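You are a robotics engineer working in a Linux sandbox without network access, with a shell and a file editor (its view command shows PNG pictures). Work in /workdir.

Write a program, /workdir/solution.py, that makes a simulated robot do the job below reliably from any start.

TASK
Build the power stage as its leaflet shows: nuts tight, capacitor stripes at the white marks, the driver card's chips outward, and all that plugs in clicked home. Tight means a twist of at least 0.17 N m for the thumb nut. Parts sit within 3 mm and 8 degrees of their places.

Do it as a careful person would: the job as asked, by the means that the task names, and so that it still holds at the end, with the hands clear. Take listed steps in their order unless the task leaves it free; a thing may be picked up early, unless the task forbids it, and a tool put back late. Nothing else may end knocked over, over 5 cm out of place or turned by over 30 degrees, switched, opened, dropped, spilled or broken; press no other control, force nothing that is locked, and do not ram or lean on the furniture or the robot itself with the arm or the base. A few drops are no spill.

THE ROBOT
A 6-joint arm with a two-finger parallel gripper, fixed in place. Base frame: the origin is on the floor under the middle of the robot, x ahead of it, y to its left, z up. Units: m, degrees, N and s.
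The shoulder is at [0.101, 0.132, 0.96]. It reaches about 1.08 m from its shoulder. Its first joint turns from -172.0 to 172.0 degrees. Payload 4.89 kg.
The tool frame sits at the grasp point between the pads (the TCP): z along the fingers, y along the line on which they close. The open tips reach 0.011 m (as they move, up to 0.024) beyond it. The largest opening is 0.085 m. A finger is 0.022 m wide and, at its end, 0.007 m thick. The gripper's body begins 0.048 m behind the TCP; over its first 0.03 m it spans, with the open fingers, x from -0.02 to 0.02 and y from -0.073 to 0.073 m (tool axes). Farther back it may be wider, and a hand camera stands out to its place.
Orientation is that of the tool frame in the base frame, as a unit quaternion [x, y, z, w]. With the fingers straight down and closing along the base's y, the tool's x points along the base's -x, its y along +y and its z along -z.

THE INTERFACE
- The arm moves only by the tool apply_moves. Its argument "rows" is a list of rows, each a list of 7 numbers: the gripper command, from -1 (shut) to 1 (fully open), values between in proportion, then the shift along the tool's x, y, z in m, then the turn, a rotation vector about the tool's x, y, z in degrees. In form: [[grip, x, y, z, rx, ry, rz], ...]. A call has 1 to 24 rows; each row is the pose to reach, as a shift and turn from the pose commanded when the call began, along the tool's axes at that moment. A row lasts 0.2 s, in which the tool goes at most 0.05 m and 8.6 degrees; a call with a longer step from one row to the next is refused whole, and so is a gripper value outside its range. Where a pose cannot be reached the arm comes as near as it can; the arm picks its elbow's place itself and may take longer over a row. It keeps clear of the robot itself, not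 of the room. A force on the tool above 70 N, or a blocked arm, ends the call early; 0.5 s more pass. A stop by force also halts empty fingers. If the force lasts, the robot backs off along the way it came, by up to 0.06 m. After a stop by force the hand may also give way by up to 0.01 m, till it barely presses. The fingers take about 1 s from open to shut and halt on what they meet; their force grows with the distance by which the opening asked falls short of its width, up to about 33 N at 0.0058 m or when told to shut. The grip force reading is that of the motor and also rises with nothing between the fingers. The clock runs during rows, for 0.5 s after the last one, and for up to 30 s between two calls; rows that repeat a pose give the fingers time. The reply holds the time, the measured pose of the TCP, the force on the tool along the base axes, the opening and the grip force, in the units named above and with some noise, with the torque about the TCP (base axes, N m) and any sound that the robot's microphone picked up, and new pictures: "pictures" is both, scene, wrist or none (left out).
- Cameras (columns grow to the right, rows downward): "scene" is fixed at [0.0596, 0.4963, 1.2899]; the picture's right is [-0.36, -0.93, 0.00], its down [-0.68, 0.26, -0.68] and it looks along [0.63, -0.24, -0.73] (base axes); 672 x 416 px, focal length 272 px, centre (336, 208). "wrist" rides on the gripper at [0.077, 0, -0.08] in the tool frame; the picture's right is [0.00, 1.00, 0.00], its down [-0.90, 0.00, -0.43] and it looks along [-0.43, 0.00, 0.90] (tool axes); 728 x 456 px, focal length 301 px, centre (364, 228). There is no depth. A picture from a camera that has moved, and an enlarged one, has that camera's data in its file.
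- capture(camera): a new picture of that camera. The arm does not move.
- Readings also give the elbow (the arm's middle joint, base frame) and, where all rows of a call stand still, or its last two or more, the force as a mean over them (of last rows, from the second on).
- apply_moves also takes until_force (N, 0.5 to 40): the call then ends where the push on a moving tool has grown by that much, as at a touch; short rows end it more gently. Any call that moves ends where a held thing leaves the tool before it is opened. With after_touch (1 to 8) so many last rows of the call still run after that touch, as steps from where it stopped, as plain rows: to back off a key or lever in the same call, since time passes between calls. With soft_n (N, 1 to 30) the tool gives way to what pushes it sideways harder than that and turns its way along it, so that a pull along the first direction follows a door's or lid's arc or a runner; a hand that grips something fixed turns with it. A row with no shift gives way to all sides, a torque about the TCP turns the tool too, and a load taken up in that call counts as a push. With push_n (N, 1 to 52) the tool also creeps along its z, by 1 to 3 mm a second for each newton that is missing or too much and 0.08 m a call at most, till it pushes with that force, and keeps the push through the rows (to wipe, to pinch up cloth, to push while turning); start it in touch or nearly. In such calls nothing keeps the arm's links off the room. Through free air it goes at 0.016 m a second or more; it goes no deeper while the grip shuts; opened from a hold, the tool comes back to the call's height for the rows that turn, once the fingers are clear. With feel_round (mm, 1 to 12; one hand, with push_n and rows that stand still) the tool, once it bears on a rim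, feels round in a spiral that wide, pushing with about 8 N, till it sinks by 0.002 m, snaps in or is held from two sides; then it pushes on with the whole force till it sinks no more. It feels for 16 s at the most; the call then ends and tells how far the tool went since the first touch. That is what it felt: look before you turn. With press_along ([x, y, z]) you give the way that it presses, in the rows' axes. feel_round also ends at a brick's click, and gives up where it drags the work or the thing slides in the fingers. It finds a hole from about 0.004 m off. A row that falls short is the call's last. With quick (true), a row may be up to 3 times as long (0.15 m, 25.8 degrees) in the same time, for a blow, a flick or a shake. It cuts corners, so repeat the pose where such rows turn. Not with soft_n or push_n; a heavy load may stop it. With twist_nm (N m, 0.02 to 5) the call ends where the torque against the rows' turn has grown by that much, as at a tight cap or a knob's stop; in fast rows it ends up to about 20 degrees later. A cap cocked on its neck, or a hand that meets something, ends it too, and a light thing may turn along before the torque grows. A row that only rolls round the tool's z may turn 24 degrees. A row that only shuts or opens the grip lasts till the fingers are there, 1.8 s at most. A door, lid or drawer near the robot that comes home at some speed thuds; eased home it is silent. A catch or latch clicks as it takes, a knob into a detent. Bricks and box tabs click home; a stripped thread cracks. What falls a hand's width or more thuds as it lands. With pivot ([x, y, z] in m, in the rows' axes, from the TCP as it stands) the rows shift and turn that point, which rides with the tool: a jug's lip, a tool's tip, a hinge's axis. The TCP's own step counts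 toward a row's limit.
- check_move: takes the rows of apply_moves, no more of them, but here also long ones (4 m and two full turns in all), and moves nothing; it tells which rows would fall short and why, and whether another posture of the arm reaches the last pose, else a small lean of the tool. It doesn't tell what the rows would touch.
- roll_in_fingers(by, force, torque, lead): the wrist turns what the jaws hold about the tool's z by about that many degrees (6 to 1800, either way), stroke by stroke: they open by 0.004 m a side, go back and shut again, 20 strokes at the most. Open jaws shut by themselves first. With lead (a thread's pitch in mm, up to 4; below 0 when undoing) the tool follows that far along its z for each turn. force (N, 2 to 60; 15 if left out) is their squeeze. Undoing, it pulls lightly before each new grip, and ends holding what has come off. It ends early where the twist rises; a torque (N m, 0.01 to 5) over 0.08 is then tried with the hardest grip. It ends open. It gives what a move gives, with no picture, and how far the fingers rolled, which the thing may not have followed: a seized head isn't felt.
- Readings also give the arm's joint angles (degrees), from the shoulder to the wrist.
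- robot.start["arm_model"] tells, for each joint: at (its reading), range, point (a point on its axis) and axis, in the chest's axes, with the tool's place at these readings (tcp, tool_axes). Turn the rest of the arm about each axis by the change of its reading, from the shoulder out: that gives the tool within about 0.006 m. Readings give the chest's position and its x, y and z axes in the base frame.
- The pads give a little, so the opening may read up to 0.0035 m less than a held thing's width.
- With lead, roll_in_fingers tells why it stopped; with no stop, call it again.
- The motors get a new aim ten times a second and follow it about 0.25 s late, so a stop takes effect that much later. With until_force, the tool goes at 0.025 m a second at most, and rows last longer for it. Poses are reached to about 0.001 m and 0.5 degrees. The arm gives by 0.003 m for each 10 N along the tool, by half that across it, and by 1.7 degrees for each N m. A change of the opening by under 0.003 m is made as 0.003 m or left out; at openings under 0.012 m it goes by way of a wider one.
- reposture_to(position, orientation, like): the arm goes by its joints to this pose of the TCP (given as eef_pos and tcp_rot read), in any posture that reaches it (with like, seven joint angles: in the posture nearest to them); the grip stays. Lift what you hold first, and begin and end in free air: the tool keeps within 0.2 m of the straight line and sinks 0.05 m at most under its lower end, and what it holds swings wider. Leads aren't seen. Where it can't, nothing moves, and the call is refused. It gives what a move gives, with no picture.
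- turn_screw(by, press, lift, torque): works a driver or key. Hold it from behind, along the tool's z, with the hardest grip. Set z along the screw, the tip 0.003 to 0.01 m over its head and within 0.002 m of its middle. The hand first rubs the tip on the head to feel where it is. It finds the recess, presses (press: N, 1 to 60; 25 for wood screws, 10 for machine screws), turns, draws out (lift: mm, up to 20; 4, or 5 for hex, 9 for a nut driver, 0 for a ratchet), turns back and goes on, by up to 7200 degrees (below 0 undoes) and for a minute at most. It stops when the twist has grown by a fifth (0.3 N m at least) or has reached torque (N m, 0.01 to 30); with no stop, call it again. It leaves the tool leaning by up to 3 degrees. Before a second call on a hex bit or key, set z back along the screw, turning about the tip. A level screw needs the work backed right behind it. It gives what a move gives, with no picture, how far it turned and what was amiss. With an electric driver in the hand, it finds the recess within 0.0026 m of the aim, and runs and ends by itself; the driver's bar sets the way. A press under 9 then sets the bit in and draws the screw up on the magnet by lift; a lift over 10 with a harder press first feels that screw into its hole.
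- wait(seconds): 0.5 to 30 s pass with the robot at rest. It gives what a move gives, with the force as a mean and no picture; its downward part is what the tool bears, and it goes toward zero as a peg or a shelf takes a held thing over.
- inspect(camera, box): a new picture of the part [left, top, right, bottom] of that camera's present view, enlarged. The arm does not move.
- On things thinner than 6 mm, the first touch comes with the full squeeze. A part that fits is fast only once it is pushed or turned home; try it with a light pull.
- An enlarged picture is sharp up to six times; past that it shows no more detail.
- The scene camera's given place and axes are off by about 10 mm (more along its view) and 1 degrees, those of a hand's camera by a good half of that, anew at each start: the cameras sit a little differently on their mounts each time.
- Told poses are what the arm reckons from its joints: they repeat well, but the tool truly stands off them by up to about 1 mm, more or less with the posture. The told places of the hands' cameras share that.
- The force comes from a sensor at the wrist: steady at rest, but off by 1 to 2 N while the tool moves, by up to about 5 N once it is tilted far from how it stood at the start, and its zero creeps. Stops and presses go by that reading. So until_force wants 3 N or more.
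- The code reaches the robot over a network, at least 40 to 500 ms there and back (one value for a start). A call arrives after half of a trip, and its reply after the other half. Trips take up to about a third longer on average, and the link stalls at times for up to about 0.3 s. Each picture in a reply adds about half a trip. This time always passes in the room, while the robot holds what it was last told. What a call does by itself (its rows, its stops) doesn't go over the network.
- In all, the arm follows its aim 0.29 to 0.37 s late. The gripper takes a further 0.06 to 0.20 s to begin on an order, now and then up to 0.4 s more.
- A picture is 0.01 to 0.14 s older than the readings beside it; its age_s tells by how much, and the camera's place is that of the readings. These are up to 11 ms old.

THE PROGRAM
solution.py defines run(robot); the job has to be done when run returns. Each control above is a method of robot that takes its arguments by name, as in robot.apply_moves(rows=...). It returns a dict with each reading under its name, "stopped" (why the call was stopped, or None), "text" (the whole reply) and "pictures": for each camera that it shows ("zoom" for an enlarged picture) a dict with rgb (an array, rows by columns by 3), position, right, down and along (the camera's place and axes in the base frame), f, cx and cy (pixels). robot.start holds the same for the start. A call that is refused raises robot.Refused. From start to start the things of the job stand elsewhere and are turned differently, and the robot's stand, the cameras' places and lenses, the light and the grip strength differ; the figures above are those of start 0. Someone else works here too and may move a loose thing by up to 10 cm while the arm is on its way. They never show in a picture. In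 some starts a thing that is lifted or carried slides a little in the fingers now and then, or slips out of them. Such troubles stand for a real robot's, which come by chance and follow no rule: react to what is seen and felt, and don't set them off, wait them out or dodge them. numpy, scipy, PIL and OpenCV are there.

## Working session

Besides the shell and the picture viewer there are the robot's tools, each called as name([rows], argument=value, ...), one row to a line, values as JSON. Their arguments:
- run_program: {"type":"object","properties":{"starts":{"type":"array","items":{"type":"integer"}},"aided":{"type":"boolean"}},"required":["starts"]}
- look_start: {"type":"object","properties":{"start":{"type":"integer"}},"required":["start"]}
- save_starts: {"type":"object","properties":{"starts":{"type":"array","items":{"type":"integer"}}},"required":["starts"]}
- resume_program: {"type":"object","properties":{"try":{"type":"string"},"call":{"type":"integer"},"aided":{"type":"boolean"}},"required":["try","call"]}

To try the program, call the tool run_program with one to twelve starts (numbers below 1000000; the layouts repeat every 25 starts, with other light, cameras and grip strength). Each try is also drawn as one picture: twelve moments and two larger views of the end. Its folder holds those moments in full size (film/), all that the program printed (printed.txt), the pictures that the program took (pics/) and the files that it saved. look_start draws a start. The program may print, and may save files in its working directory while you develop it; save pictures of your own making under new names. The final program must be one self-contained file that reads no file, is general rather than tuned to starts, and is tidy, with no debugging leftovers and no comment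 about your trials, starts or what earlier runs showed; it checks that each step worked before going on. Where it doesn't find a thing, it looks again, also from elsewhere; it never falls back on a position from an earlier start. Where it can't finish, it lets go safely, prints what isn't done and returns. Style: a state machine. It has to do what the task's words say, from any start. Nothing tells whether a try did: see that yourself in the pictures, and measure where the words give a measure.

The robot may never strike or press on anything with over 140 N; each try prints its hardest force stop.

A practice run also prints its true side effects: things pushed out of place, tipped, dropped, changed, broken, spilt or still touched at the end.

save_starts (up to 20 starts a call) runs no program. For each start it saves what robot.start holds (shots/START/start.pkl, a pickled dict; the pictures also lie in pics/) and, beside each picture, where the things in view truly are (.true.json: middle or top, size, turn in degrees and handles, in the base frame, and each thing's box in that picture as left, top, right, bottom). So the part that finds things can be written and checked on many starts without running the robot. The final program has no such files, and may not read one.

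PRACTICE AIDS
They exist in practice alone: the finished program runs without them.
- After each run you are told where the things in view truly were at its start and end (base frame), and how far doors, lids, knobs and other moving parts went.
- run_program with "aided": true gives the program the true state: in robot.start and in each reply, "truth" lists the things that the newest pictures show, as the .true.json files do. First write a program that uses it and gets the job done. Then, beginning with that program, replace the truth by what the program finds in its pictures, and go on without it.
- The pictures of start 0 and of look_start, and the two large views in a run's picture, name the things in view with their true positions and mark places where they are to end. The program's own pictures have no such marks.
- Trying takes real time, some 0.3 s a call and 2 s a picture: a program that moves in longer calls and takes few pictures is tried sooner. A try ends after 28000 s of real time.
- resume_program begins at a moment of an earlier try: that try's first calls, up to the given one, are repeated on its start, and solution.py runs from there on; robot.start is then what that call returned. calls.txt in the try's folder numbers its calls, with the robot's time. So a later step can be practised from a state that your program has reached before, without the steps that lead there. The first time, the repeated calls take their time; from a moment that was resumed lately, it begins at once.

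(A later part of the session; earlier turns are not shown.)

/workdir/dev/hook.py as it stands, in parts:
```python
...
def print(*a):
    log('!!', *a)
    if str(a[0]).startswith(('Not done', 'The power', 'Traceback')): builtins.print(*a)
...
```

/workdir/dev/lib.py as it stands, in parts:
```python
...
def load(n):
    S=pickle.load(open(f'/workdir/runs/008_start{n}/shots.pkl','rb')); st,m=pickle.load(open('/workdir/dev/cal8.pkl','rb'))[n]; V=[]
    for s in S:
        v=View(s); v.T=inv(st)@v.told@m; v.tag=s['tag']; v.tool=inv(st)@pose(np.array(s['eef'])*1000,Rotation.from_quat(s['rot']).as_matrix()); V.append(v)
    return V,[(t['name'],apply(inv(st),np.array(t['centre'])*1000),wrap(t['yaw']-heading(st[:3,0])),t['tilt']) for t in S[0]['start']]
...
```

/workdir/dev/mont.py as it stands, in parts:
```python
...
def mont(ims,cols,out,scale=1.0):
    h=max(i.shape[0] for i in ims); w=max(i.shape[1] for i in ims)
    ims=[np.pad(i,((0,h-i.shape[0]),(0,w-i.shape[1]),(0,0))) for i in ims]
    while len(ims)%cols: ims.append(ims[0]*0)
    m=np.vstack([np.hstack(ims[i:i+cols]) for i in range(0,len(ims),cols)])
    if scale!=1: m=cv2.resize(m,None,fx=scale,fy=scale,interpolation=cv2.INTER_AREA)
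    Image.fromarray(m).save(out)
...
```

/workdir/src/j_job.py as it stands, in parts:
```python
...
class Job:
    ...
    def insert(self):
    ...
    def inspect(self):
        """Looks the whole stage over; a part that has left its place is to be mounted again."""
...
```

View /workdir/pics/m.png

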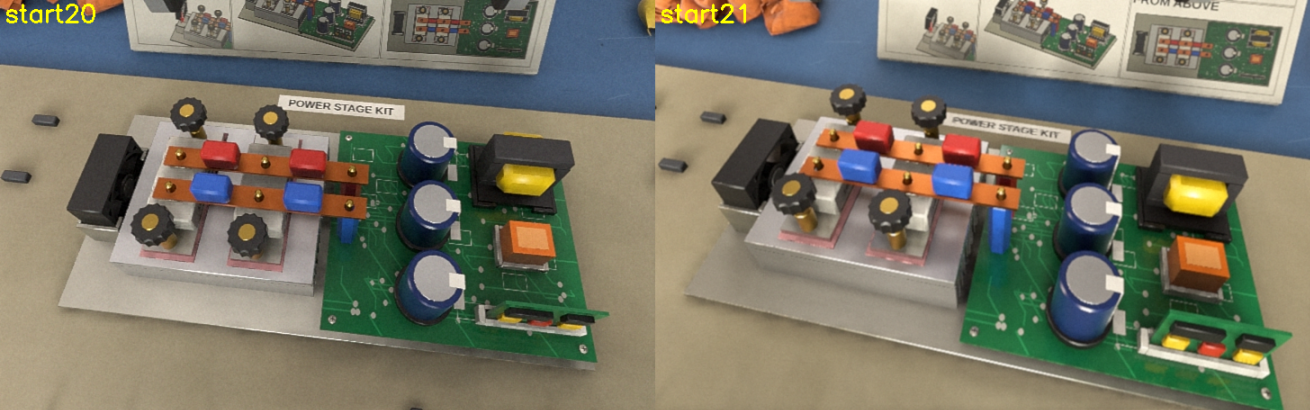

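run_program(starts=[45,46,47,48,49,92,217,303,409,515,611,738])

```text
start 45: the program ran to its end; ended at 2603 s after 864 calls; force stops 0; side effects: none; picture: runs/057_start45/film.png
truly, at the start (base frame, m): pink insulator plate middle [0.797, -0.259, 0.759], turned -135.0 degrees; white switching module middle [0.64, -0.122, 0.769], turned -109.0 degrees; pink insulator plate middle [0.85, -0.206, 0.759], turned -135.0 degrees; white switching module middle [0.737, -0.107, 0.769], turned -141.0 degrees; small square fan middle [0.859, -0.03, 0.752], turned 135.0 degrees; thumb nut middle [0.592, -0.196, 0.77], turned -135.0 degrees; thumb nut middle [0.557, -0.231, 0.77], turned -135.0 degrees; thumb nut middle [0.53, -0.295, 0.76], turned -176.0 degrees; thumb nut middle [0.43, -0.299, 0.76], turned 159.0 degrees; red bus bar middle [0.408, -0.415, 0.766], turned -135.0 degrees; blue bus bar middle [0.376, -0.383, 0.766], turned -135.0 degrees; striped capacitor middle [0.331, -0.48, 0.768], turned 63.0 degrees; striped capacitor middle [0.229, -0.522, 0.768], turned 97.0 degrees; striped capacitor middle [0.186, -0.607, 0.768], turned -111.0 degrees; main transformer middle [0.19, -0.687, 0.762], turned 44.0 degrees; orange start relay middle [0.472, -0.767, 0.751], turned -55.0 degrees
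truly, at the end (base frame, m): pink insulator plate middle [0.61, -0.39, 0.797], turned -135.0 degrees; white switching module middle [0.61, -0.39, 0.817], turned -135.0 degrees; pink insulator plate middle [0.652, -0.348, 0.797], turned -135.0 degrees; white switching module middle [0.652, -0.348, 0.817], turned 45.0 degrees; small square fan middle [0.694, -0.305, 0.786], turned -135.0 degrees; thumb nut middle [0.638, -0.418, 0.823], turned -163.0 degrees; thumb nut middle [0.68, -0.376, 0.823], turned 52.0 degrees; thumb nut middle [0.624, -0.319, 0.823], turned -15.0 degrees; thumb nut middle [0.581, -0.362, 0.823], turned -80.0 degrees; red bus bar middle [0.618, -0.398, 0.835], turned -135.0 degrees; blue bus bar middle [0.601, -0.381, 0.835], turned -135.0 degrees; striped capacitor middle [0.561, -0.507, 0.793], turned -135.0 degrees; striped capacitor middle [0.527, -0.473, 0.793], turned -137.0 degrees; striped capacitor middle [0.493, -0.439, 0.793], turned -135.0 degrees; main transformer middle [0.509, -0.555, 0.796], turned 45.0 degrees; orange start relay middle [0.47, -0.516, 0.783], turned -135.0 degrees
The module does not show where it should.
The module is not where it was.
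ALIGN: the part slipped in the fingers
SET_DOWN: the part slipped in the fingers
ALIGN: the part slipped in the fingers
The power stage is built.

start 46: the program ran to its end; ended at 1980 s after 589 calls; force stops 0; side effects: none; picture: runs/057_start46/film.png
truly, at the start (base frame, m): pink insulator plate middle [0.471, 0.726, 0.759], turned -45.0 degrees; white switching module middle [0.36, 0.589, 0.769], turned -176.0 degrees; pink insulator plate middle [0.418, 0.779, 0.759], turned -45.0 degrees; white switching module middle [0.251, 0.675, 0.769], turned 17.0 degrees; small square fan middle [0.371, 0.88, 0.776], turned -119.0 degrees; thumb nut middle [0.397, 0.518, 0.76], turned -94.0 degrees; thumb nut middle [0.477, 0.495, 0.76], turned -152.0 degrees; thumb nut middle [0.466, 0.391, 0.755], turned 159.0 degrees; thumb nut middle [0.543, 0.413, 0.76], turned 74.0 degrees; red bus bar middle [0.627, 0.338, 0.766], turned -45.0 degrees; blue bus bar middle [0.595, 0.306, 0.766], turned -45.0 degrees; striped capacitor middle [0.691, 0.235, 0.768], turned 68.0 degrees; striped capacitor middle [0.724, 0.168, 0.768], turned -65.0 degrees; striped capacitor middle [0.853, 0.207, 0.768], turned -66.0 degrees; main transformer middle [0.859, 0.083, 0.762], turned -169.0 degrees; orange start relay middle [0.885, 0.262, 0.761], turned 139.0 degrees
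truly, at the end (base frame, m): pink insulator plate middle [0.602, 0.539, 0.797], turned -45.0 degrees; white switching module middle [0.561, 0.582, 0.817], turned -45.0 degrees; pink insulator plate middle [0.561, 0.581, 0.797], turned -45.0 degrees; white switching module middle [0.603, 0.539, 0.817], turned 135.0 degrees; small square fan middle [0.518, 0.624, 0.786], turned -45.0 degrees; thumb nut middle [0.631, 0.567, 0.823], turned 80.0 degrees; thumb nut middle [0.574, 0.511, 0.823], turned -66.0 degrees; thumb nut middle [0.532, 0.553, 0.823], turned -146.0 degrees; thumb nut middle [0.588, 0.61, 0.823], turned -70.0 degrees; red bus bar middle [0.611, 0.548, 0.835], turned 134.0 degrees; blue bus bar middle [0.594, 0.531, 0.835], turned 135.0 degrees; striped capacitor middle [0.686, 0.457, 0.794], turned -43.0 degrees; striped capacitor middle [0.651, 0.422, 0.793], turned -46.0 degrees; striped capacitor middle [0.719, 0.49, 0.793], turned -46.0 degrees; main transformer middle [0.768, 0.439, 0.796], turned 135.0 degrees; orange start relay middle [0.729, 0.399, 0.783], turned 135.0 degrees
The power stage is built.

start 47: the program ran to its end; ended at 1886 s after 534 calls; force stops 0; side effects: none; picture: runs/057_start47/film.png
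truly, at the start (base frame, m): pink insulator plate middle [0.797, 0.43, 0.759], turned -90.0 degrees; white switching module middle [0.647, 0.425, 0.769], turned -86.0 degrees; pink insulator plate middle [0.797, 0.505, 0.759], turned -90.0 degrees; white switching module middle [0.647, 0.495, 0.769], turned -96.0 degrees; small square fan middle [0.702, 0.56, 0.78], turned -82.0 degrees; thumb nut middle [0.589, 0.356, 0.76], turned -142.0 degrees; thumb nut middle [0.64, 0.293, 0.76], turned -84.0 degrees; thumb nut middle [0.651, 0.247, 0.76], turned 39.0 degrees; thumb nut middle [0.574, 0.198, 0.76], turned -5.0 degrees; red bus bar middle [0.632, 0.045, 0.766], turned -90.0 degrees; blue bus bar middle [0.587, 0.045, 0.766], turned -90.0 degrees; striped capacitor middle [0.592, -0.092, 0.768], turned 68.0 degrees; striped capacitor middle [0.699, -0.183, 0.768], turned 114.0 degrees; striped capacitor middle [0.747, -0.258, 0.767], turned 145.0 degrees; main transformer middle [0.712, -0.105, 0.778], turned -78.0 degrees; orange start relay middle [0.882, -0.138, 0.761], turned -121.0 degrees
truly, at the end (base frame, m): pink insulator plate middle [0.757, 0.204, 0.797], turned -90.0 degrees; white switching module middle [0.757, 0.204, 0.817], turned 90.0 degrees; pink insulator plate middle [0.757, 0.264, 0.797], turned -90.0 degrees; white switching module middle [0.757, 0.264, 0.817], turned 90.0 degrees; small square fan middle [0.758, 0.324, 0.786], turned 90.0 degrees; thumb nut middle [0.797, 0.265, 0.823], turned -109.0 degrees; thumb nut middle [0.717, 0.265, 0.823], turned 25.0 degrees; thumb nut middle [0.717, 0.205, 0.823], turned 58.0 degrees; thumb nut middle [0.797, 0.205, 0.823], turned -64.0 degrees; red bus bar middle [0.769, 0.205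, 0.835], turned 90.0 degrees; blue bus bar middle [0.745, 0.205, 0.835], turned -90.0 degrees; striped capacitor middle [0.757, 0.088, 0.793], turned -90.0 degrees; striped capacitor middle [0.709, 0.088, 0.793], turned -90.0 degrees; striped capacitor middle [0.805, 0.088, 0.793], turned -92.0 degrees; main transformer middle [0.803, 0.017, 0.796], turned 90.0 degrees; orange start relay middle [0.747, 0.017, 0.783], turned -90.0 degrees
The power stage is built.

start 48: the program ran to its end; ended at 2289 s after 650 calls; force stops 0; side effects: none; picture: runs/057_start48/film.png
truly, at the start (base frame, m): pink insulator plate middle [0.542, 0.726, 0.759], turned -45.0 degrees; white switching module middle [0.45, 0.69, 0.769], turned 30.0 degrees; pink insulator plate middle [0.489, 0.779, 0.759], turned -45.0 degrees; white switching module middle [0.347, 0.647, 0.769], turned 177.0 degrees; small square fan middle [0.383, 0.751, 0.78], turned -37.0 degrees; thumb nut middle [0.525, 0.532, 0.76], turned -87.0 degrees; thumb nut middle [0.514, 0.486, 0.77], turned -45.0 degrees; thumb nut middle [0.549, 0.45, 0.77], turned -45.0 degrees; thumb nut middle [0.603, 0.438, 0.76], turned -150.0 degrees; red bus bar middle [0.688, 0.344, 0.763], turned -58.0 degrees; blue bus bar middle [0.666, 0.305, 0.766], turned -45.0 degrees; striped capacitor middle [0.835, 0.289, 0.768], turned -88.0 degrees; striped capacitor middle [0.955, 0.293, 0.768], turned 34.0 degrees; striped capacitor middle [0.904, 0.141, 0.768], turned 34.0 degrees; main transformer middle [0.771, 0.129, 0.768], turned 144.0 degrees; orange start relay middle [0.992, 0.248, 0.761], turned 47.0 degrees
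truly, at the end (base frame, m): pink insulator plate middle [0.674, 0.539, 0.797], turned -45.0 degrees; white switching module middle [0.631, 0.581, 0.817], turned 135.0 degrees; pink insulator plate middle [0.631, 0.581, 0.797], turned -45.0 degrees; white switching module middle [0.673, 0.539, 0.817], turned -45.0 degrees; small square fan middle [0.589, 0.623, 0.786], turned -45.0 degrees; thumb nut middle [0.603, 0.553, 0.823], turned 102.0 degrees; thumb nut middle [0.702, 0.567, 0.823], turned -20.0 degrees; thumb nut middle [0.659, 0.61, 0.823], turned -33.0 degrees; thumb nut middle [0.645, 0.511, 0.823], turned -126.0 degrees; red bus bar middle [0.682, 0.548, 0.835], turned -45.0 degrees; blue bus bar middle [0.665, 0.531, 0.835], turned 135.0 degrees; striped capacitor middle [0.79, 0.49, 0.793], turned -46.0 degrees; striped capacitor middle [0.722, 0.422, 0.793], turned -46.0 degrees; striped capacitor middle [0.756, 0.456, 0.793], turned -47.0 degrees; main transformer middle [0.839, 0.439, 0.796], turned -45.0 degrees; green driver card middle [0.764, 0.364, 0.794], turned -45.0 degrees
The capacitor does not show where it should.
The capacitor is not where it was.
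SET_DOWN: the capacitor did not meet the board where it should
The power stage is built.

start 49: the program ran to its end; ended at 2093 s after 698 calls; force stops 0; side effects: none; picture: runs/057_start49/film.png
truly, at the start (base frame, m): pink insulator plate middle [0.577, 0.762, 0.759], turned -45.0 degrees; white switching module middle [0.475, 0.652, 0.769], turned -41.0 degrees; pink insulator plate middle [0.524, 0.815, 0.759], turned -45.0 degrees; white switching module middle [0.338, 0.717, 0.769], turned -179.0 degrees; small square fan middle [0.408, 0.798, 0.78], turned -131.0 degrees; thumb nut middle [0.483, 0.555, 0.76], turned -179.0 degrees; thumb nut middle [0.535, 0.578, 0.76], turned -98.0 degrees; thumb nut middle [0.542, 0.493, 0.76], turned 135.0 degrees; thumb nut middle [0.656, 0.434, 0.76], turned -36.0 degrees; red bus bar middle [0.733, 0.373, 0.766], turned -45.0 degrees; blue bus bar middle [0.698, 0.317, 0.76], turned 114.0 degrees; striped capacitor middle [0.806, 0.247, 0.768], turned 25.0 degrees; striped capacitor middle [0.952, 0.271, 0.767], turned -146.0 degrees; striped capacitor middle [0.88, 0.145, 0.767], turned 167.0 degrees; main transformer middle [0.87, 0.334, 0.772], turned -22.0 degrees; orange start relay middle [0.931, 0.239, 0.761], turned 136.0 degrees
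truly, at the end (base frame, m): pink insulator plate middle [0.666, 0.617, 0.797], turned -45.0 degrees; white switching module middle [0.709, 0.575, 0.817], turned -45.0 degrees; pink insulator plate middle [0.709, 0.575, 0.797], turned -45.0 degrees; white switching module middle [0.666, 0.617, 0.817], turned -45.0 degrees; small square fan middle [0.625, 0.66, 0.786], turned -45.0 degrees; thumb nut middle [0.695, 0.646, 0.823], turned 132.0 degrees; thumb nut middle [0.68, 0.547, 0.823], turned -95.0 degrees; thumb nut middle [0.737, 0.603, 0.823], turned -107.0 degrees; thumb nut middle [0.638, 0.589, 0.823], turned -60.0 degrees; red bus bar middle [0.717, 0.583, 0.835], turned -45.0 degrees; blue bus bar middle [0.7, 0.566, 0.835], turned 135.0 degrees; striped capacitor middle [0.825, 0.526, 0.793], turned -46.0 degrees; striped capacitor middle [0.791, 0.492, 0.793], turned -45.0 degrees; striped capacitor middle [0.757, 0.458, 0.793], turned -46.0 degrees; main transformer middle [0.874, 0.474, 0.796], turned 135.0 degrees; orange start relay middle [0.834, 0.435, 0.783], turned 135.0 degrees
ALIGN: the part slipped in the fingers
ALIGN: the part slipped in the fingers
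SET_DOWN: the part slipped in the fingers
The power stage is built.

start 92: the program ran to its end; ended at 2084 s after 636 calls; force stops 0; side effects: none; picture: runs/057_start92/film.png
truly, at the start (base frame, m): pink insulator plate middle [0.578, 0.691, 0.759], turned -45.0 degrees; white switching module middle [0.491, 0.56, 0.769], turned -49.0 degrees; pink insulator plate middle [0.525, 0.744, 0.759], turned -45.0 degrees; white switching module middle [0.426, 0.631, 0.769], turned -51.0 degrees; small square fan middle [0.419, 0.716, 0.78], turned -37.0 degrees; thumb nut middle [0.438, 0.504, 0.76], turned -87.0 degrees; thumb nut middle [0.496, 0.431, 0.756], turned -158.0 degrees; thumb nut middle [0.56, 0.416, 0.76], turned 98.0 degrees; thumb nut middle [0.653, 0.373, 0.76], turned -31.0 degrees; red bus bar middle [0.733, 0.302, 0.766], turned -45.0 degrees; blue bus bar middle [0.677, 0.269, 0.757], turned -21.0 degrees; striped capacitor middle [0.783, 0.18, 0.768], turned 119.0 degrees; striped capacitor middle [0.889, 0.141, 0.768], turned -77.0 degrees; striped capacitor middle [1.085, 0.058, 0.758], turned -1.0 degrees; main transformer middle [0.898, 0.27, 0.772], turned -60.0 degrees; orange start relay middle [1.064, 0.162, 0.756], turned 58.0 degrees
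truly, at the end (base frame, m): pink insulator plate middle [0.708, 0.504, 0.797], turned -45.0 degrees; white switching module middle [0.709, 0.503, 0.817], turned -45.0 degrees; pink insulator plate middle [0.665, 0.545, 0.797], turned -45.0 degrees; white switching module middle [0.665, 0.545, 0.817], turned -45.0 degrees; small square fan middle [0.623, 0.588, 0.786], turned -46.0 degrees; thumb nut middle [0.694, 0.574, 0.823], turned -129.0 degrees; thumb nut middle [0.736, 0.532, 0.823], turned -175.0 degrees; thumb nut middle [0.68, 0.475, 0.823], turned -86.0 degrees; thumb nut middle [0.637, 0.517, 0.823], turned -154.0 degrees; red bus bar middle [0.717, 0.512, 0.835], turned 135.0 degrees; blue bus bar middle [0.7, 0.495, 0.835], turned -45.0 degrees; striped capacitor middle [0.791, 0.421, 0.793], turned -45.0 degrees; striped capacitor middle [0.825, 0.455, 0.793], turned -48.0 degrees; striped capacitor middle [0.757, 0.387, 0.793], turned -46.0 degrees; main transformer middle [0.874, 0.403, 0.796], turned -45.0 degrees; green driver card middle [0.799, 0.328, 0.794], turned -46.0 degrees
The module does not show where it should.
The module is not where it was.
The power stage is built.

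start 217: the program ran to its end; ended at 2204 s after 754 calls; force stops 0; side effects: none; picture: runs/057_start217/film.png
truly, at the start (base frame, m): pink insulator plate middle [0.578, 0.691, 0.759], turned -45.0 degrees; white switching module middle [0.491, 0.56, 0.769], turned -49.0 degrees; pink insulator plate middle [0.525, 0.744, 0.759], turned -45.0 degrees; white switching module middle [0.426, 0.631, 0.769], turned -51.0 degrees; small square fan middle [0.419, 0.716, 0.78], turned -37.0 degrees; thumb nut middle [0.438, 0.504, 0.76], turned -87.0 degrees; thumb nut middle [0.496, 0.431, 0.756], turned -158.0 degrees; thumb nut middle [0.56, 0.416, 0.76], turned 98.0 degrees; thumb nut middle [0.653, 0.373, 0.76], turned -31.0 degrees; red bus bar middle [0.733, 0.302, 0.766], turned -45.0 degrees; blue bus bar middle [0.677, 0.269, 0.757], turned -21.0 degrees; striped capacitor middle [0.783, 0.18, 0.768], turned 119.0 degrees; striped capacitor middle [0.889, 0.141, 0.768], turned -77.0 degrees; striped capacitor middle [1.085, 0.058, 0.758], turned -1.0 degrees; main transformer middle [0.898, 0.27, 0.772], turned -60.0 degrees; orange start relay middle [1.064, 0.162, 0.756], turned 58.0 degrees
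truly, at the end (base frame, m): pink insulator plate middle [0.708, 0.502, 0.797], turned -45.0 degrees; white switching module middle [0.708, 0.503, 0.817], turned -45.0 degrees; pink insulator plate middle [0.666, 0.545, 0.797], turned -45.0 degrees; white switching module middle [0.665, 0.545, 0.817], turned 135.0 degrees; small square fan middle [0.623, 0.587, 0.786], turned -45.0 degrees; thumb nut middle [0.694, 0.574, 0.823], turned -157.0 degrees; thumb nut middle [0.736, 0.531, 0.823], turned -172.0 degrees; thumb nut middle [0.68, 0.475, 0.823], turned -94.0 degrees; thumb nut middle [0.637, 0.517, 0.823], turned -143.0 degrees; red bus bar middle [0.717, 0.511, 0.835], turned 135.0 degrees; blue bus bar middle [0.699, 0.494, 0.835], turned -45.0 degrees; striped capacitor middle [0.756, 0.385, 0.793], turned -48.0 degrees; striped capacitor middle [0.825, 0.454, 0.793], turned -44.0 degrees; striped capacitor middle [0.79, 0.42, 0.793], turned -47.0 degrees; main transformer middle [0.873, 0.402, 0.796], turned 135.0 degrees; orange start relay middle [0.833, 0.362, 0.783], turned -45.0 degrees
PRESS: the part slipped in the fingers
ALIGN: the part slipped in the fingers
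SET_DOWN: the part slipped in the fingers
SET_DOWN: the part slipped in the fingers
The power stage is built.

start 303: the program ran to its end; ended at 2114 s after 600 calls; force stops 0; side effects: none; picture: runs/057_start303/film.png
truly, at the start (base frame, m): pink insulator plate middle [0.471, 0.797, 0.759], turned -45.0 degrees; white switching module middle [0.369, 0.687, 0.769], turned -41.0 degrees; pink insulator plate middle [0.418, 0.85, 0.759], turned -45.0 degrees; white switching module middle [0.269, 0.725, 0.769], turned -2.0 degrees; small square fan middle [0.295, 0.841, 0.78], turned -133.0 degrees; thumb nut middle [0.407, 0.6, 0.76], turned -94.0 degrees; thumb nut middle [0.443, 0.557, 0.77], turned -45.0 degrees; thumb nut middle [0.479, 0.521, 0.77], turned -45.0 degrees; thumb nut middle [0.515, 0.446, 0.76], turned -28.0 degrees; red bus bar middle [0.627, 0.408, 0.766], turned -45.0 degrees; blue bus bar middle [0.595, 0.376, 0.766], turned -45.0 degrees; striped capacitor middle [0.687, 0.294, 0.768], turned -16.0 degrees; striped capacitor middle [0.827, 0.212, 0.768], turned 86.0 degrees; striped capacitor middle [0.898, 0.265, 0.768], turned 124.0 degrees; main transformer middle [0.799, 0.409, 0.772], turned 139.0 degrees; orange start relay middle [0.957, 0.27, 0.756], turned 126.0 degrees
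truly, at the end (base frame, m): pink insulator plate middle [0.602, 0.61, 0.797], turned -45.0 degrees; white switching module middle [0.601, 0.61, 0.817], turned -45.0 degrees; pink insulator plate middle [0.559, 0.652, 0.797], turned 135.0 degrees; white switching module middle [0.559, 0.652, 0.817], turned 135.0 degrees; small square fan middle [0.517, 0.695, 0.786], turned -45.0 degrees; thumb nut middle [0.531, 0.624, 0.823], turned 126.0 degrees; thumb nut middle [0.588, 0.68, 0.823], turned -7.0 degrees; thumb nut middle [0.63, 0.638, 0.823], turned 22.0 degrees; thumb nut middle [0.574, 0.581, 0.823], turned 167.0 degrees; red bus bar middle [0.61, 0.618, 0.835], turned -45.0 degrees; blue bus bar middle [0.593, 0.601, 0.835], turned 135.0 degrees; striped capacitor middle [0.684, 0.527, 0.793], turned -46.0 degrees; striped capacitor middle [0.718, 0.561, 0.793], turned -45.0 degrees; striped capacitor middle [0.651, 0.493, 0.793], turned -46.0 degrees; main transformer middle [0.767, 0.509, 0.796], turned -45.0 degrees; orange start relay middle [0.728, 0.469, 0.783], turned 135.0 degrees
The power stage is built.

start 409: the program ran to its end; ended at 1944 s after 602 calls; force stops 0; side effects: none; picture: runs/057_start409/film.png
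truly, at the start (base frame, m): pink insulator plate middle [0.868, -0.189, 0.759], turned -135.0 degrees; white switching module middle [0.758, -0.086, 0.769], turned -131.0 degrees; pink insulator plate middle [0.921, -0.136, 0.759], turned -135.0 degrees; white switching module middle [0.808, -0.037, 0.769], turned -141.0 degrees; small square fan middle [0.892, -0.03, 0.78], turned -127.0 degrees; thumb nut middle [0.663, -0.098, 0.76], turned 102.0 degrees; thumb nut middle [0.631, -0.128, 0.76], turned 13.0 degrees; thumb nut middle [0.573, -0.176, 0.76], turned -40.0 degrees; thumb nut middle [0.557, -0.231, 0.77], turned -135.0 degrees; red bus bar middle [0.479, -0.344, 0.766], turned -135.0 degrees; blue bus bar middle [0.46, -0.282, 0.757], turned 62.0 degrees; striped capacitor middle [0.363, -0.394, 0.768], turned 3.0 degrees; striped capacitor middle [0.372, -0.467, 0.768], turned -49.0 degrees; striped capacitor middle [0.306, -0.479, 0.768], turned -12.0 degrees; main transformer middle [0.488, -0.53, 0.772], turned 49.0 degrees; orange start relay middle [0.504, -0.714, 0.751], turned 57.0 degrees
truly, at the end (base frame, m): pink insulator plate middle [0.68, -0.319, 0.797], turned -135.0 degrees; white switching module middle [0.723, -0.277, 0.817], turned 45.0 degrees; pink insulator plate middle [0.723, -0.277, 0.797], turned -135.0 degrees; white switching module middle [0.68, -0.32, 0.817], turned 45.0 degrees; small square fan middle [0.765, -0.234, 0.786], turned 45.0 degrees; thumb nut middle [0.694, -0.249, 0.823], turned 125.0 degrees; thumb nut middle [0.652, -0.291, 0.823], turned -69.0 degrees; thumb nut middle [0.751, -0.305, 0.823], turned 27.0 degrees; thumb nut middle [0.709, -0.348, 0.823], turned 53.0 degrees; red bus bar middle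 [0.689, -0.328, 0.835], turned 45.0 degrees; blue bus bar middle [0.672, -0.311, 0.835], turned 45.0 degrees; striped capacitor middle [0.564, -0.368, 0.793], turned -136.0 degrees; striped capacitor middle [0.631, -0.436, 0.793], turned -137.0 degrees; striped capacitor middle [0.598, -0.402, 0.793], turned -135.0 degrees; main transformer middle [0.58, -0.485, 0.796], turned -135.0 degrees; orange start relay middle [0.54, -0.445, 0.783], turned -135.0 degrees
ALIGN: the part slipped in the fingers
The power stage is built.

start 515: the program ran to its end; ended at 2196 s after 761 calls; force stops 0; side effects: none; picture: runs/057_start515/film.png
truly, at the start (base frame, m): pink insulator plate middle [0.507, 0.691, 0.759], turned -45.0 degrees; white switching module middle [0.383, 0.52, 0.769], turned 20.0 degrees; pink insulator plate middle [0.454, 0.744, 0.759], turned -45.0 degrees; white switching module middle [0.355, 0.631, 0.769], turned -51.0 degrees; small square fan middle [0.348, 0.716, 0.78], turned -37.0 degrees; thumb nut middle [0.444, 0.558, 0.76], turned 174.0 degrees; thumb nut middle [0.479, 0.45, 0.77], turned -45.0 degrees; thumb nut middle [0.514, 0.415, 0.77], turned -45.0 degrees; thumb nut middle [0.553, 0.394, 0.76], turned 61.0 degrees; red bus bar middle [0.663, 0.302, 0.766], turned -45.0 degrees; blue bus bar middle [0.631, 0.27, 0.766], turned -45.0 degrees; striped capacitor middle [0.682, 0.134, 0.758], turned -125.0 degrees; striped capacitor middle [0.835, 0.207, 0.768], turned 137.0 degrees; striped capacitor middle [0.919, 0.236, 0.768], turned -40.0 degrees; main transformer middle [0.773, 0.057, 0.766], turned -47.0 degrees; orange start relay middle [1.01, 0.272, 0.761], turned -35.0 degrees
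truly, at the end (base frame, m): striped capacitor middle [0.721, 0.421, 0.793], turned -45.0 degrees; striped capacitor middle [0.755, 0.455, 0.793], turned -45.0 degrees; main transformer middle [0.788, 0.054, 0.768], turned -68.0 degrees; orange start relay middle [1.01, 0.272, 0.761], turned -35.0 degrees; green driver card middle [0.932, 0.295, 0.776], turned -45.0 degrees; lens cloth middle [1.152, 0.352, 0.757], its own corners [[1.073, 0.414, 0.741], [1.16, 0.408, 0.741], [1.179, 0.24, 0.741], [1.189, 0.268, 0.769]], 20% lying open; power stage leaflet middle [0.916, 0.606, 0.873], turned -45.0 degrees
GRASP: the fingers met something beside the relay
GRASP: the fingers met something beside the relay
GRASP: the fingers met something beside the relay
GRASP: the fingers met something beside the relay
GRASP: the fingers met something beside the relay
GRASP: the fingers met something beside the relay
GRASP: the fingers met something beside the relay
GRASP: the fingers met something beside the relay
GRASP: the fingers met something beside the relay
GRASP: the fingers met something beside the relay
GRASP: the fingers met something beside the relay
Not done: relay, transformer, card, fan.

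start 611: the program ran to its end; ended at 2062 s after 591 calls; force stops 0; side effects: none; picture: runs/057_start611/film.png
truly, at the start (base frame, m): pink insulator plate middle [0.436, 0.832, 0.759], turned -45.0 degrees; white switching module middle [0.334, 0.723, 0.769], turned -41.0 degrees; pink insulator plate middle [0.383, 0.885, 0.759], turned -45.0 degrees; white switching module middle [0.259, 0.85, 0.769], turned 175.0 degrees; small square fan middle [0.199, 0.776, 0.78], turned 107.0 degrees; thumb nut middle [0.363, 0.582, 0.76], turned 75.0 degrees; thumb nut middle [0.408, 0.592, 0.77], turned -45.0 degrees; thumb nut middle [0.443, 0.556, 0.77], turned -45.0 degrees; thumb nut middle [0.469, 0.468, 0.758], turned -93.0 degrees; red bus bar middle [0.592, 0.443, 0.766], turned -45.0 degrees; blue bus bar middle [0.56, 0.412, 0.766], turned -45.0 degrees; striped capacitor middle [0.689, 0.354, 0.767], turned 101.0 degrees; striped capacitor middle [0.823, 0.376, 0.767], turned -179.0 degrees; striped capacitor middle [0.872, 0.316, 0.767], turned -168.0 degrees; main transformer middle [0.838, 0.196, 0.762], turned 57.0 degrees; orange start relay middle [0.865, 0.503, 0.761], turned 172.0 degrees
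truly, at the end (base frame, m): pink insulator plate middle [0.567, 0.645, 0.797], turned 135.0 degrees; white switching module middle [0.567, 0.645, 0.817], turned 135.0 degrees; pink insulator plate middle [0.525, 0.687, 0.797], turned 135.0 degrees; white switching module middle [0.525, 0.687, 0.817], turned -45.0 degrees; small square fan middle [0.482, 0.729, 0.786], turned 135.0 degrees; thumb nut middle [0.496, 0.659, 0.823], turned -80.0 degrees; thumb nut middle [0.553, 0.715, 0.823], turned -50.0 degrees; thumb nut middle [0.595, 0.673, 0.823], turned 138.0 degrees; thumb nut middle [0.539, 0.616, 0.823], turned 158.0 degrees; red bus bar middle [0.575, 0.653, 0.835], turned -44.0 degrees; blue bus bar middle [0.558, 0.636, 0.835], turned -45.0 degrees; striped capacitor middle [0.616, 0.528, 0.793], turned -45.0 degrees; striped capacitor middle [0.65, 0.562, 0.793], turned -46.0 degrees; striped capacitor middle [0.684, 0.596, 0.793], turned -44.0 degrees; main transformer middle [0.733, 0.544, 0.796], turned -45.0 degrees; orange start relay middle [0.693, 0.505, 0.783], turned -45.0 degrees
ALIGN: the part slipped in the fingers
SET_DOWN: the part slipped in the fingers
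The power stage is built.

start 738: the program ran to its end; ended at 1926 s after 574 calls; force stops 0; side effects: none; picture: runs/057_start738/film.png
truly, at the start (base frame, m): pink insulator plate middle [0.436, 0.832, 0.759], turned -45.0 degrees; white switching module middle [0.332, 0.697, 0.769], turned -68.0 degrees; pink insulator plate middle [0.383, 0.885, 0.759], turned -45.0 degrees; white switching module middle [0.201, 0.807, 0.769], turned 162.0 degrees; small square fan middle [0.246, 0.925, 0.752], turned 173.0 degrees; thumb nut middle [0.329, 0.598, 0.756], turned -158.0 degrees; thumb nut middle [0.404, 0.64, 0.76], turned -118.0 degrees; thumb nut middle [0.443, 0.557, 0.77], turned -45.0 degrees; thumb nut middle [0.506, 0.543, 0.76], turned 129.0 degrees; red bus bar middle [0.592, 0.444, 0.766], turned -45.0 degrees; blue bus bar middle [0.56, 0.412, 0.766], turned -45.0 degrees; striped capacitor middle [0.683, 0.345, 0.768], turned 95.0 degrees; striped capacitor middle [0.769, 0.331, 0.768], turned -135.0 degrees; striped capacitor middle [0.864, 0.375, 0.768], turned 149.0 degrees; main transformer middle [0.783, 0.431, 0.772], turned -158.0 degrees; orange start relay middle [0.855, 0.234, 0.756], turned 176.0 degrees
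truly, at the end (base frame, m): pink insulator plate middle [0.567, 0.646, 0.797], turned -45.0 degrees; white switching module middle [0.567, 0.646, 0.817], turned 135.0 degrees; pink insulator plate middle [0.525, 0.688, 0.797], turned 135.0 degrees; white switching module middle [0.525, 0.688, 0.817], turned 135.0 degrees; small square fan middle [0.482, 0.73, 0.786], turned -45.0 degrees; thumb nut middle [0.552, 0.716, 0.823], turned -171.0 degrees; thumb nut middle [0.538, 0.617, 0.823], turned 126.0 degrees; thumb nut middle [0.595, 0.674, 0.823], turned -108.0 degrees; thumb nut middle [0.496, 0.66, 0.823], turned 144.0 degrees; red bus bar middle [0.575, 0.654, 0.835], turned -45.0 degrees; blue bus bar middle [0.558, 0.637, 0.835], turned -45.0 degrees; striped capacitor middle [0.649, 0.563, 0.793], turned -47.0 degrees; striped capacitor middle [0.616, 0.529, 0.793], turned -46.0 degrees; striped capacitor middle [0.683, 0.597, 0.793], turned -47.0 degrees; main transformer middle [0.732, 0.545, 0.796], turned 135.0 degrees; orange start relay middle [0.693, 0.506, 0.783], turned 135.0 degrees
The power stage is built.
```

```bash
cd /workdir && cmp solution.py final_056.py && tail -45 runs/057_start515/calls.txt | cut -c1-260; ls runs/057_start515/pics | tail -8; cat runs/057_start515/pics/$(ls runs/057_start515/pics | grep json | tail -1)
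```

```text
717 2086.8 s apply_moves
718 2088.3 s apply_moves
719 2090.8 s apply_moves
720 2095.3 s apply_moves
721 2095.4 s inspect
722 2098.8 s apply_moves
723 2098.9 s inspect
724 2107.7 s apply_moves
725 2109.0 s apply_moves
726 2109.1 s inspect
727 2111.5 s apply_moves
728 2114.1 s apply_moves
729 2115.6 s apply_moves
730 2118.1 s apply_moves
731 2122.5 s apply_moves
732 2122.6 s inspect
733 2124.8 s apply_moves
734 2124.9 s inspect
735 2133.5 s apply_moves
736 2133.6 s inspect
737 2136.1 s apply_moves
738 2138.7 s apply_moves
739 2140.2 s apply_moves
740 2142.7 s apply_moves
741 2147.2 s apply_moves
742 2147.3 s inspect
743 2150.7 s apply_moves
744 2150.8 s inspect
745 2159.5 s apply_moves
746 2160.8 s apply_moves
747 2160.9 s inspect
748 2163.3 s apply_moves
749 2165.8 s apply_moves
750 2167.3 s apply_moves
751 2169.8 s apply_moves
752 2174.3 s apply_moves
753 2174.4 s inspect
754 2177.8 s apply_moves
755 2177.9 s inspect
756 2186.8 s apply_moves
757 2188.1 s apply_moves
758 2188.2 s inspect
759 2190.7 s apply_moves
760 2193.3 s apply_moves
761 2195.6 s apply_moves
804_zoom.json
804_zoom.png
811_zoom.json
811_zoom.png
813_zoom.json
813_zoom.png
816_zoom.json
816_zoom.png
{"position": [0.9568, 0.1928, 0.8996], "right": [0.8166, -0.577, -0.0049], "down": [-0.4731, -0.6647, -0.5782], "along": [0.3305, 0.4745, -0.8159], "f": 601.4, "cx": 364.0, "cy": 184.0, "age_s": 0.041}
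```

```bash
cd /workdir && python3 - <<'E'
import sys,glob,os,cv2,numpy as np
from PIL import Image
sys.path.insert(0,'/workdir/dev'); from mont import mont
P=sorted(glob.glob('runs/057_start515/pics/*_zoom.png'),key=lambda p:int(os.path.basename(p).split('_')[0]))
ims=[]
for p in P[-33:-30]+P[-3:]:
    im=np.ascontiguousarray(np.array(Image.open(p).convert('RGB'))[::-1,::-1]); cv2.putText(im,os.path.basename(p),(5,24),0,.9,(255,255,0),2); ims.append(im)
mont(ims,3,'pics/m.png',0.7)
E
```

```text
(no output)
```

View /workdir/pics/m.png

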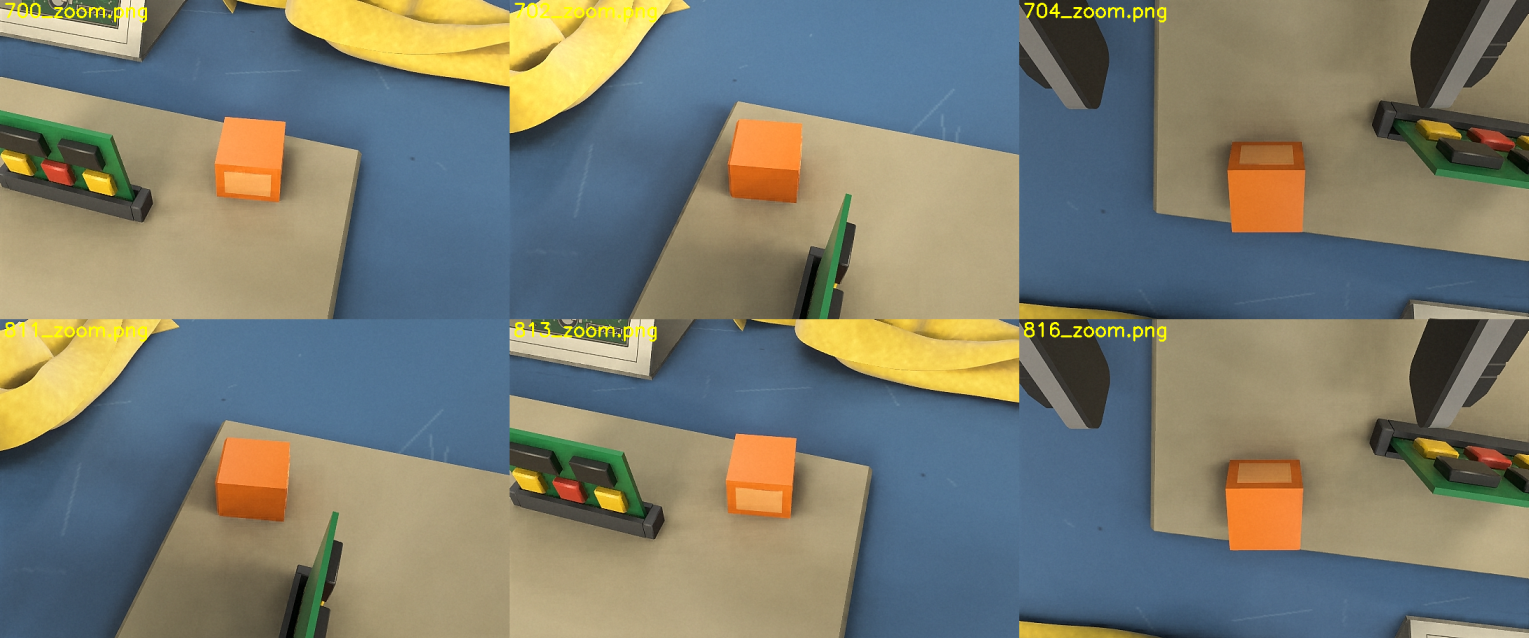

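```bash
cd /workdir && cat > solution.py <<'E'
import numpy as np
def run(robot):
    def show(r): print({k:(np.round(r[k],4).tolist() if k!='stopped' else r[k]) for k in ('t','eef_pos','contact_force','wrist_torque','joint angles','grip_width','stopped') if k in r})
    show(robot.start); g=2*42/85.2-1
    show(robot.apply_moves(rows=[[g,0,0,0,0,0,0]]*3))
    r=robot.apply_moves(rows=[[g,0,0,0.0078*k,0,0,0] for k in range(1,6)],until_force=7,pictures='both'); show(r); print(r['text'][-500:])
    for k in range(3):
        if r['stopped']:
            r=robot.apply_moves(rows=[[g,0,0,0.003*k,0,0,0] for k in range(1,3)],until_force=7); show(r)
    robot.inspect(camera='wrist',box=[100,100,628,430])
E
echo
```

```text
(no output)
```

resume_program(try="057_start515", call=758)

```text
start 515: the program ran to its end; ended at 2194 s after 4 calls; force stops 0; side effects: none; picture: runs/058_start515/film.png
truly, at the start (base frame, m): pink insulator plate middle [0.507, 0.691, 0.759], turned -45.0 degrees; white switching module middle [0.383, 0.52, 0.769], turned 20.0 degrees; pink insulator plate middle [0.454, 0.744, 0.759], turned -45.0 degrees; white switching module middle [0.355, 0.631, 0.769], turned -51.0 degrees; small square fan middle [0.348, 0.716, 0.78], turned -37.0 degrees; thumb nut middle [0.444, 0.558, 0.76], turned 174.0 degrees; thumb nut middle [0.479, 0.45, 0.77], turned -45.0 degrees; thumb nut middle [0.514, 0.415, 0.77], turned -45.0 degrees; thumb nut middle [0.553, 0.394, 0.76], turned 61.0 degrees; red bus bar middle [0.663, 0.302, 0.766], turned -45.0 degrees; blue bus bar middle [0.631, 0.27, 0.766], turned -45.0 degrees; striped capacitor middle [0.682, 0.134, 0.758], turned -125.0 degrees; striped capacitor middle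 [0.835, 0.207, 0.768], turned 137.0 degrees; striped capacitor middle [0.919, 0.236, 0.768], turned -40.0 degrees; main transformer middle [0.773, 0.057, 0.766], turned -47.0 degrees; orange start relay middle [1.01, 0.272, 0.761], turned -35.0 degrees
truly, at the end (base frame, m): white switching module middle [0.638, 0.503, 0.817], turned -45.0 degrees; small square fan middle [0.348, 0.715, 0.78], turned -37.0 degrees; red bus bar middle [0.647, 0.512, 0.835], turned 135.0 degrees; blue bus bar middle [0.63, 0.495, 0.835], turned 135.0 degrees; striped capacitor middle [0.686, 0.387, 0.793], turned -44.0 degrees; striped capacitor middle [0.721, 0.421, 0.793], turned -45.0 degrees; striped capacitor middle [0.755, 0.455, 0.793], turned -45.0 degrees; orange start relay middle [1.01, 0.272, 0.761], turned -35.0 degrees; green driver card middle [0.932, 0.295, 0.776], turned -45.0 degrees; lens cloth middle [1.152, 0.352, 0.757], its own corners [[1.073, 0.414, 0.741], [1.16, 0.408, 0.741], [1.179, 0.24, 0.741], [1.189, 0.268, 0.769]], 20% lying open; power stage leaflet middle [0.916, 0.606, 0.873], turned -45.0 degrees; short kitting board middle [1.096, 0.17, 0.449], turned -45.0 degrees; long kitting board middle [0.645, 0.447, 0.751], turned -45.0 degrees; power chassis middle [0.67, 0.472, 0.793], turned -45.0 degrees; yellow glass retainer middle [1.093, 0.0, 0.456], turned -45.0 degrees
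{'t': 2188.2, 'eef_pos': [0.9743, 0.2197, 0.7937], 'contact_force': [2.9, 1.3, 1.9], 'wrist_torque': [-0.4, 0.3, 0.26], 'joint angles': [-6.3, 71.6, 0.0, 57.6, 169.8, 40.0, 138.6], 'grip_width': 0.0848, 'stopped': None}
{'t': 2190.2, 'eef_pos': [0.9743, 0.2197, 0.7939], 'contact_force': [3.0, 1.2, 2.0], 'wrist_torque': [-0.4, 0.34, 0.29], 'joint angles': [-6.3, 71.5, 0.0, 57.6, 169.7, 40.1, 138.6], 'grip_width': 0.0424, 'stopped': None}
{'t': 2192.7, 'eef_pos': [0.9827, 0.2354, 0.8096], 'contact_force': [2.8, 1.9, 1.1], 'wrist_torque': [-0.37, 0.27, 0.19], 'joint angles': [-5.2, 71.6, 0.0, 55.1, 168.7, 40.7, 139.8], 'grip_width': 0.0424, 'stopped': 'stopped in row 4: the arm was blocked (forearm on something outside); the commanded pose is now the measured one'}
h: 0.0424
gripper_force: 0.1
joint angles: [-5.2, 71.6, 0.0, 55.1, 168.7, 40.7, 139.8]
elbow: [0.4621, -0.0289, 1.0939]
joints allow a turn about the tool's z of: [30.0, -310.0]
the forearm leant on something, up to 78 N
chest position: [0.0001, -0.0, 0.96]
chest axes: [[1.0, 0.0, 0.0], [0.0, 1.0, 0.0], [0.0, 0.0, 1.0]]
hardest press of base, trunk or arm so far: 79 N
stops so far: 11
stopped in row 4: the arm was blocked (forearm on something outside); the commanded pose is now the measured one
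{'t': 2193.9, 'eef_pos': [0.9857, 0.2395, 0.8067], 'contact_force': [2.9, 1.0, 1.2], 'wrist_torque': [-0.3, 0.27, 0.29], 'joint angles': [-4.8, 72.4, 0.0, 53.8, 168.4, 40.9, 140.1], 'grip_width': 0.0424, 'stopped': None}
```

```bash
cd /workdir && cp final_056.py solution.py; grep -l "blocked\|leant" runs/*/log.txt | tr '\n' ' '; echo; grep -h "blocked\|leant" runs/*/log.txt | cut -c1-260 | head -20; ls runs/058_start515/pics | tail -8; python3 - <<'E'
import pickle,numpy as np
s=pickle.load(open('/workdir/shots/0/start.pkl','rb')); m=s['arm_model']
for k in m: print(k,np.round(m[k],3).tolist() if k!='note' else m[k])
E
```

```text
runs/054_start65/log.txt 
   #762 apply_moves {'until_force': 7} p[392.4   55.32  60.53] F[ 0.   1.7 -1.4] w32.8 stopped in row 4: the arm was blocked (forearm on something outside); the commanded pose is now the measured one {'the forearm leant on something, up to 80 N': '', 'hardest 
   #773 apply_moves {'until_force': 7} p[389.    52.78  59.13] F[-0.49  1.34 -1.8 ] w32.8 stopped in row 4: the arm was blocked (forearm on something outside); the commanded pose is now the measured one {'the forearm leant on something, up to 78 N': '', 'harde
817_zoom.json
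817_zoom.png
819_scene.json
819_scene.png
819_wrist.json
819_wrist.png
821_zoom.json
821_zoom.png
at [-17.45, 2.48, 0.0, 103.52, 105.91, 90.03, -17.46]
range [[-170.0, 170.0], [-95.0, 112.0], [0.0, 0.0], [2.0, 164.0], [-66.0, 273.0], [-170.0, 170.0], [-175.0, 175.0]]
point [[0.06, 0.0, 0.0], [0.101, 0.132, 0.0], [0.101, 0.132, 0.0], [0.08, 0.001, 0.425], [0.439, -0.112, 0.316], [0.477, 0.009, 0.316], [0.572, -0.021, 0.216]]
axis [[0.0, 0.0, 1.0], [0.3, 0.954, 0.0], [0.0, 0.0, 0.0], [0.3, 0.954, 0.0], [-0.3, -0.954, 0.0], [-0.954, 0.3, 0.002], [-0.002, 0.0, -1.0]]Traceback (most recent call last):
  File "<stdin>", line 3, in <module>
    return _wrapfunc(a, 'round', decimals=decimals, out=out)
    return _wrapit(obj, method, *args, **kwds)
    result = getattr(arr, method)(*args, **kwds)
numpy._core._exceptions._UFuncOutputCastingError: Cannot cast ufunc 'multiply' output from dtype('float64') to dtype('bool') with casting rule 'same_kind'
```

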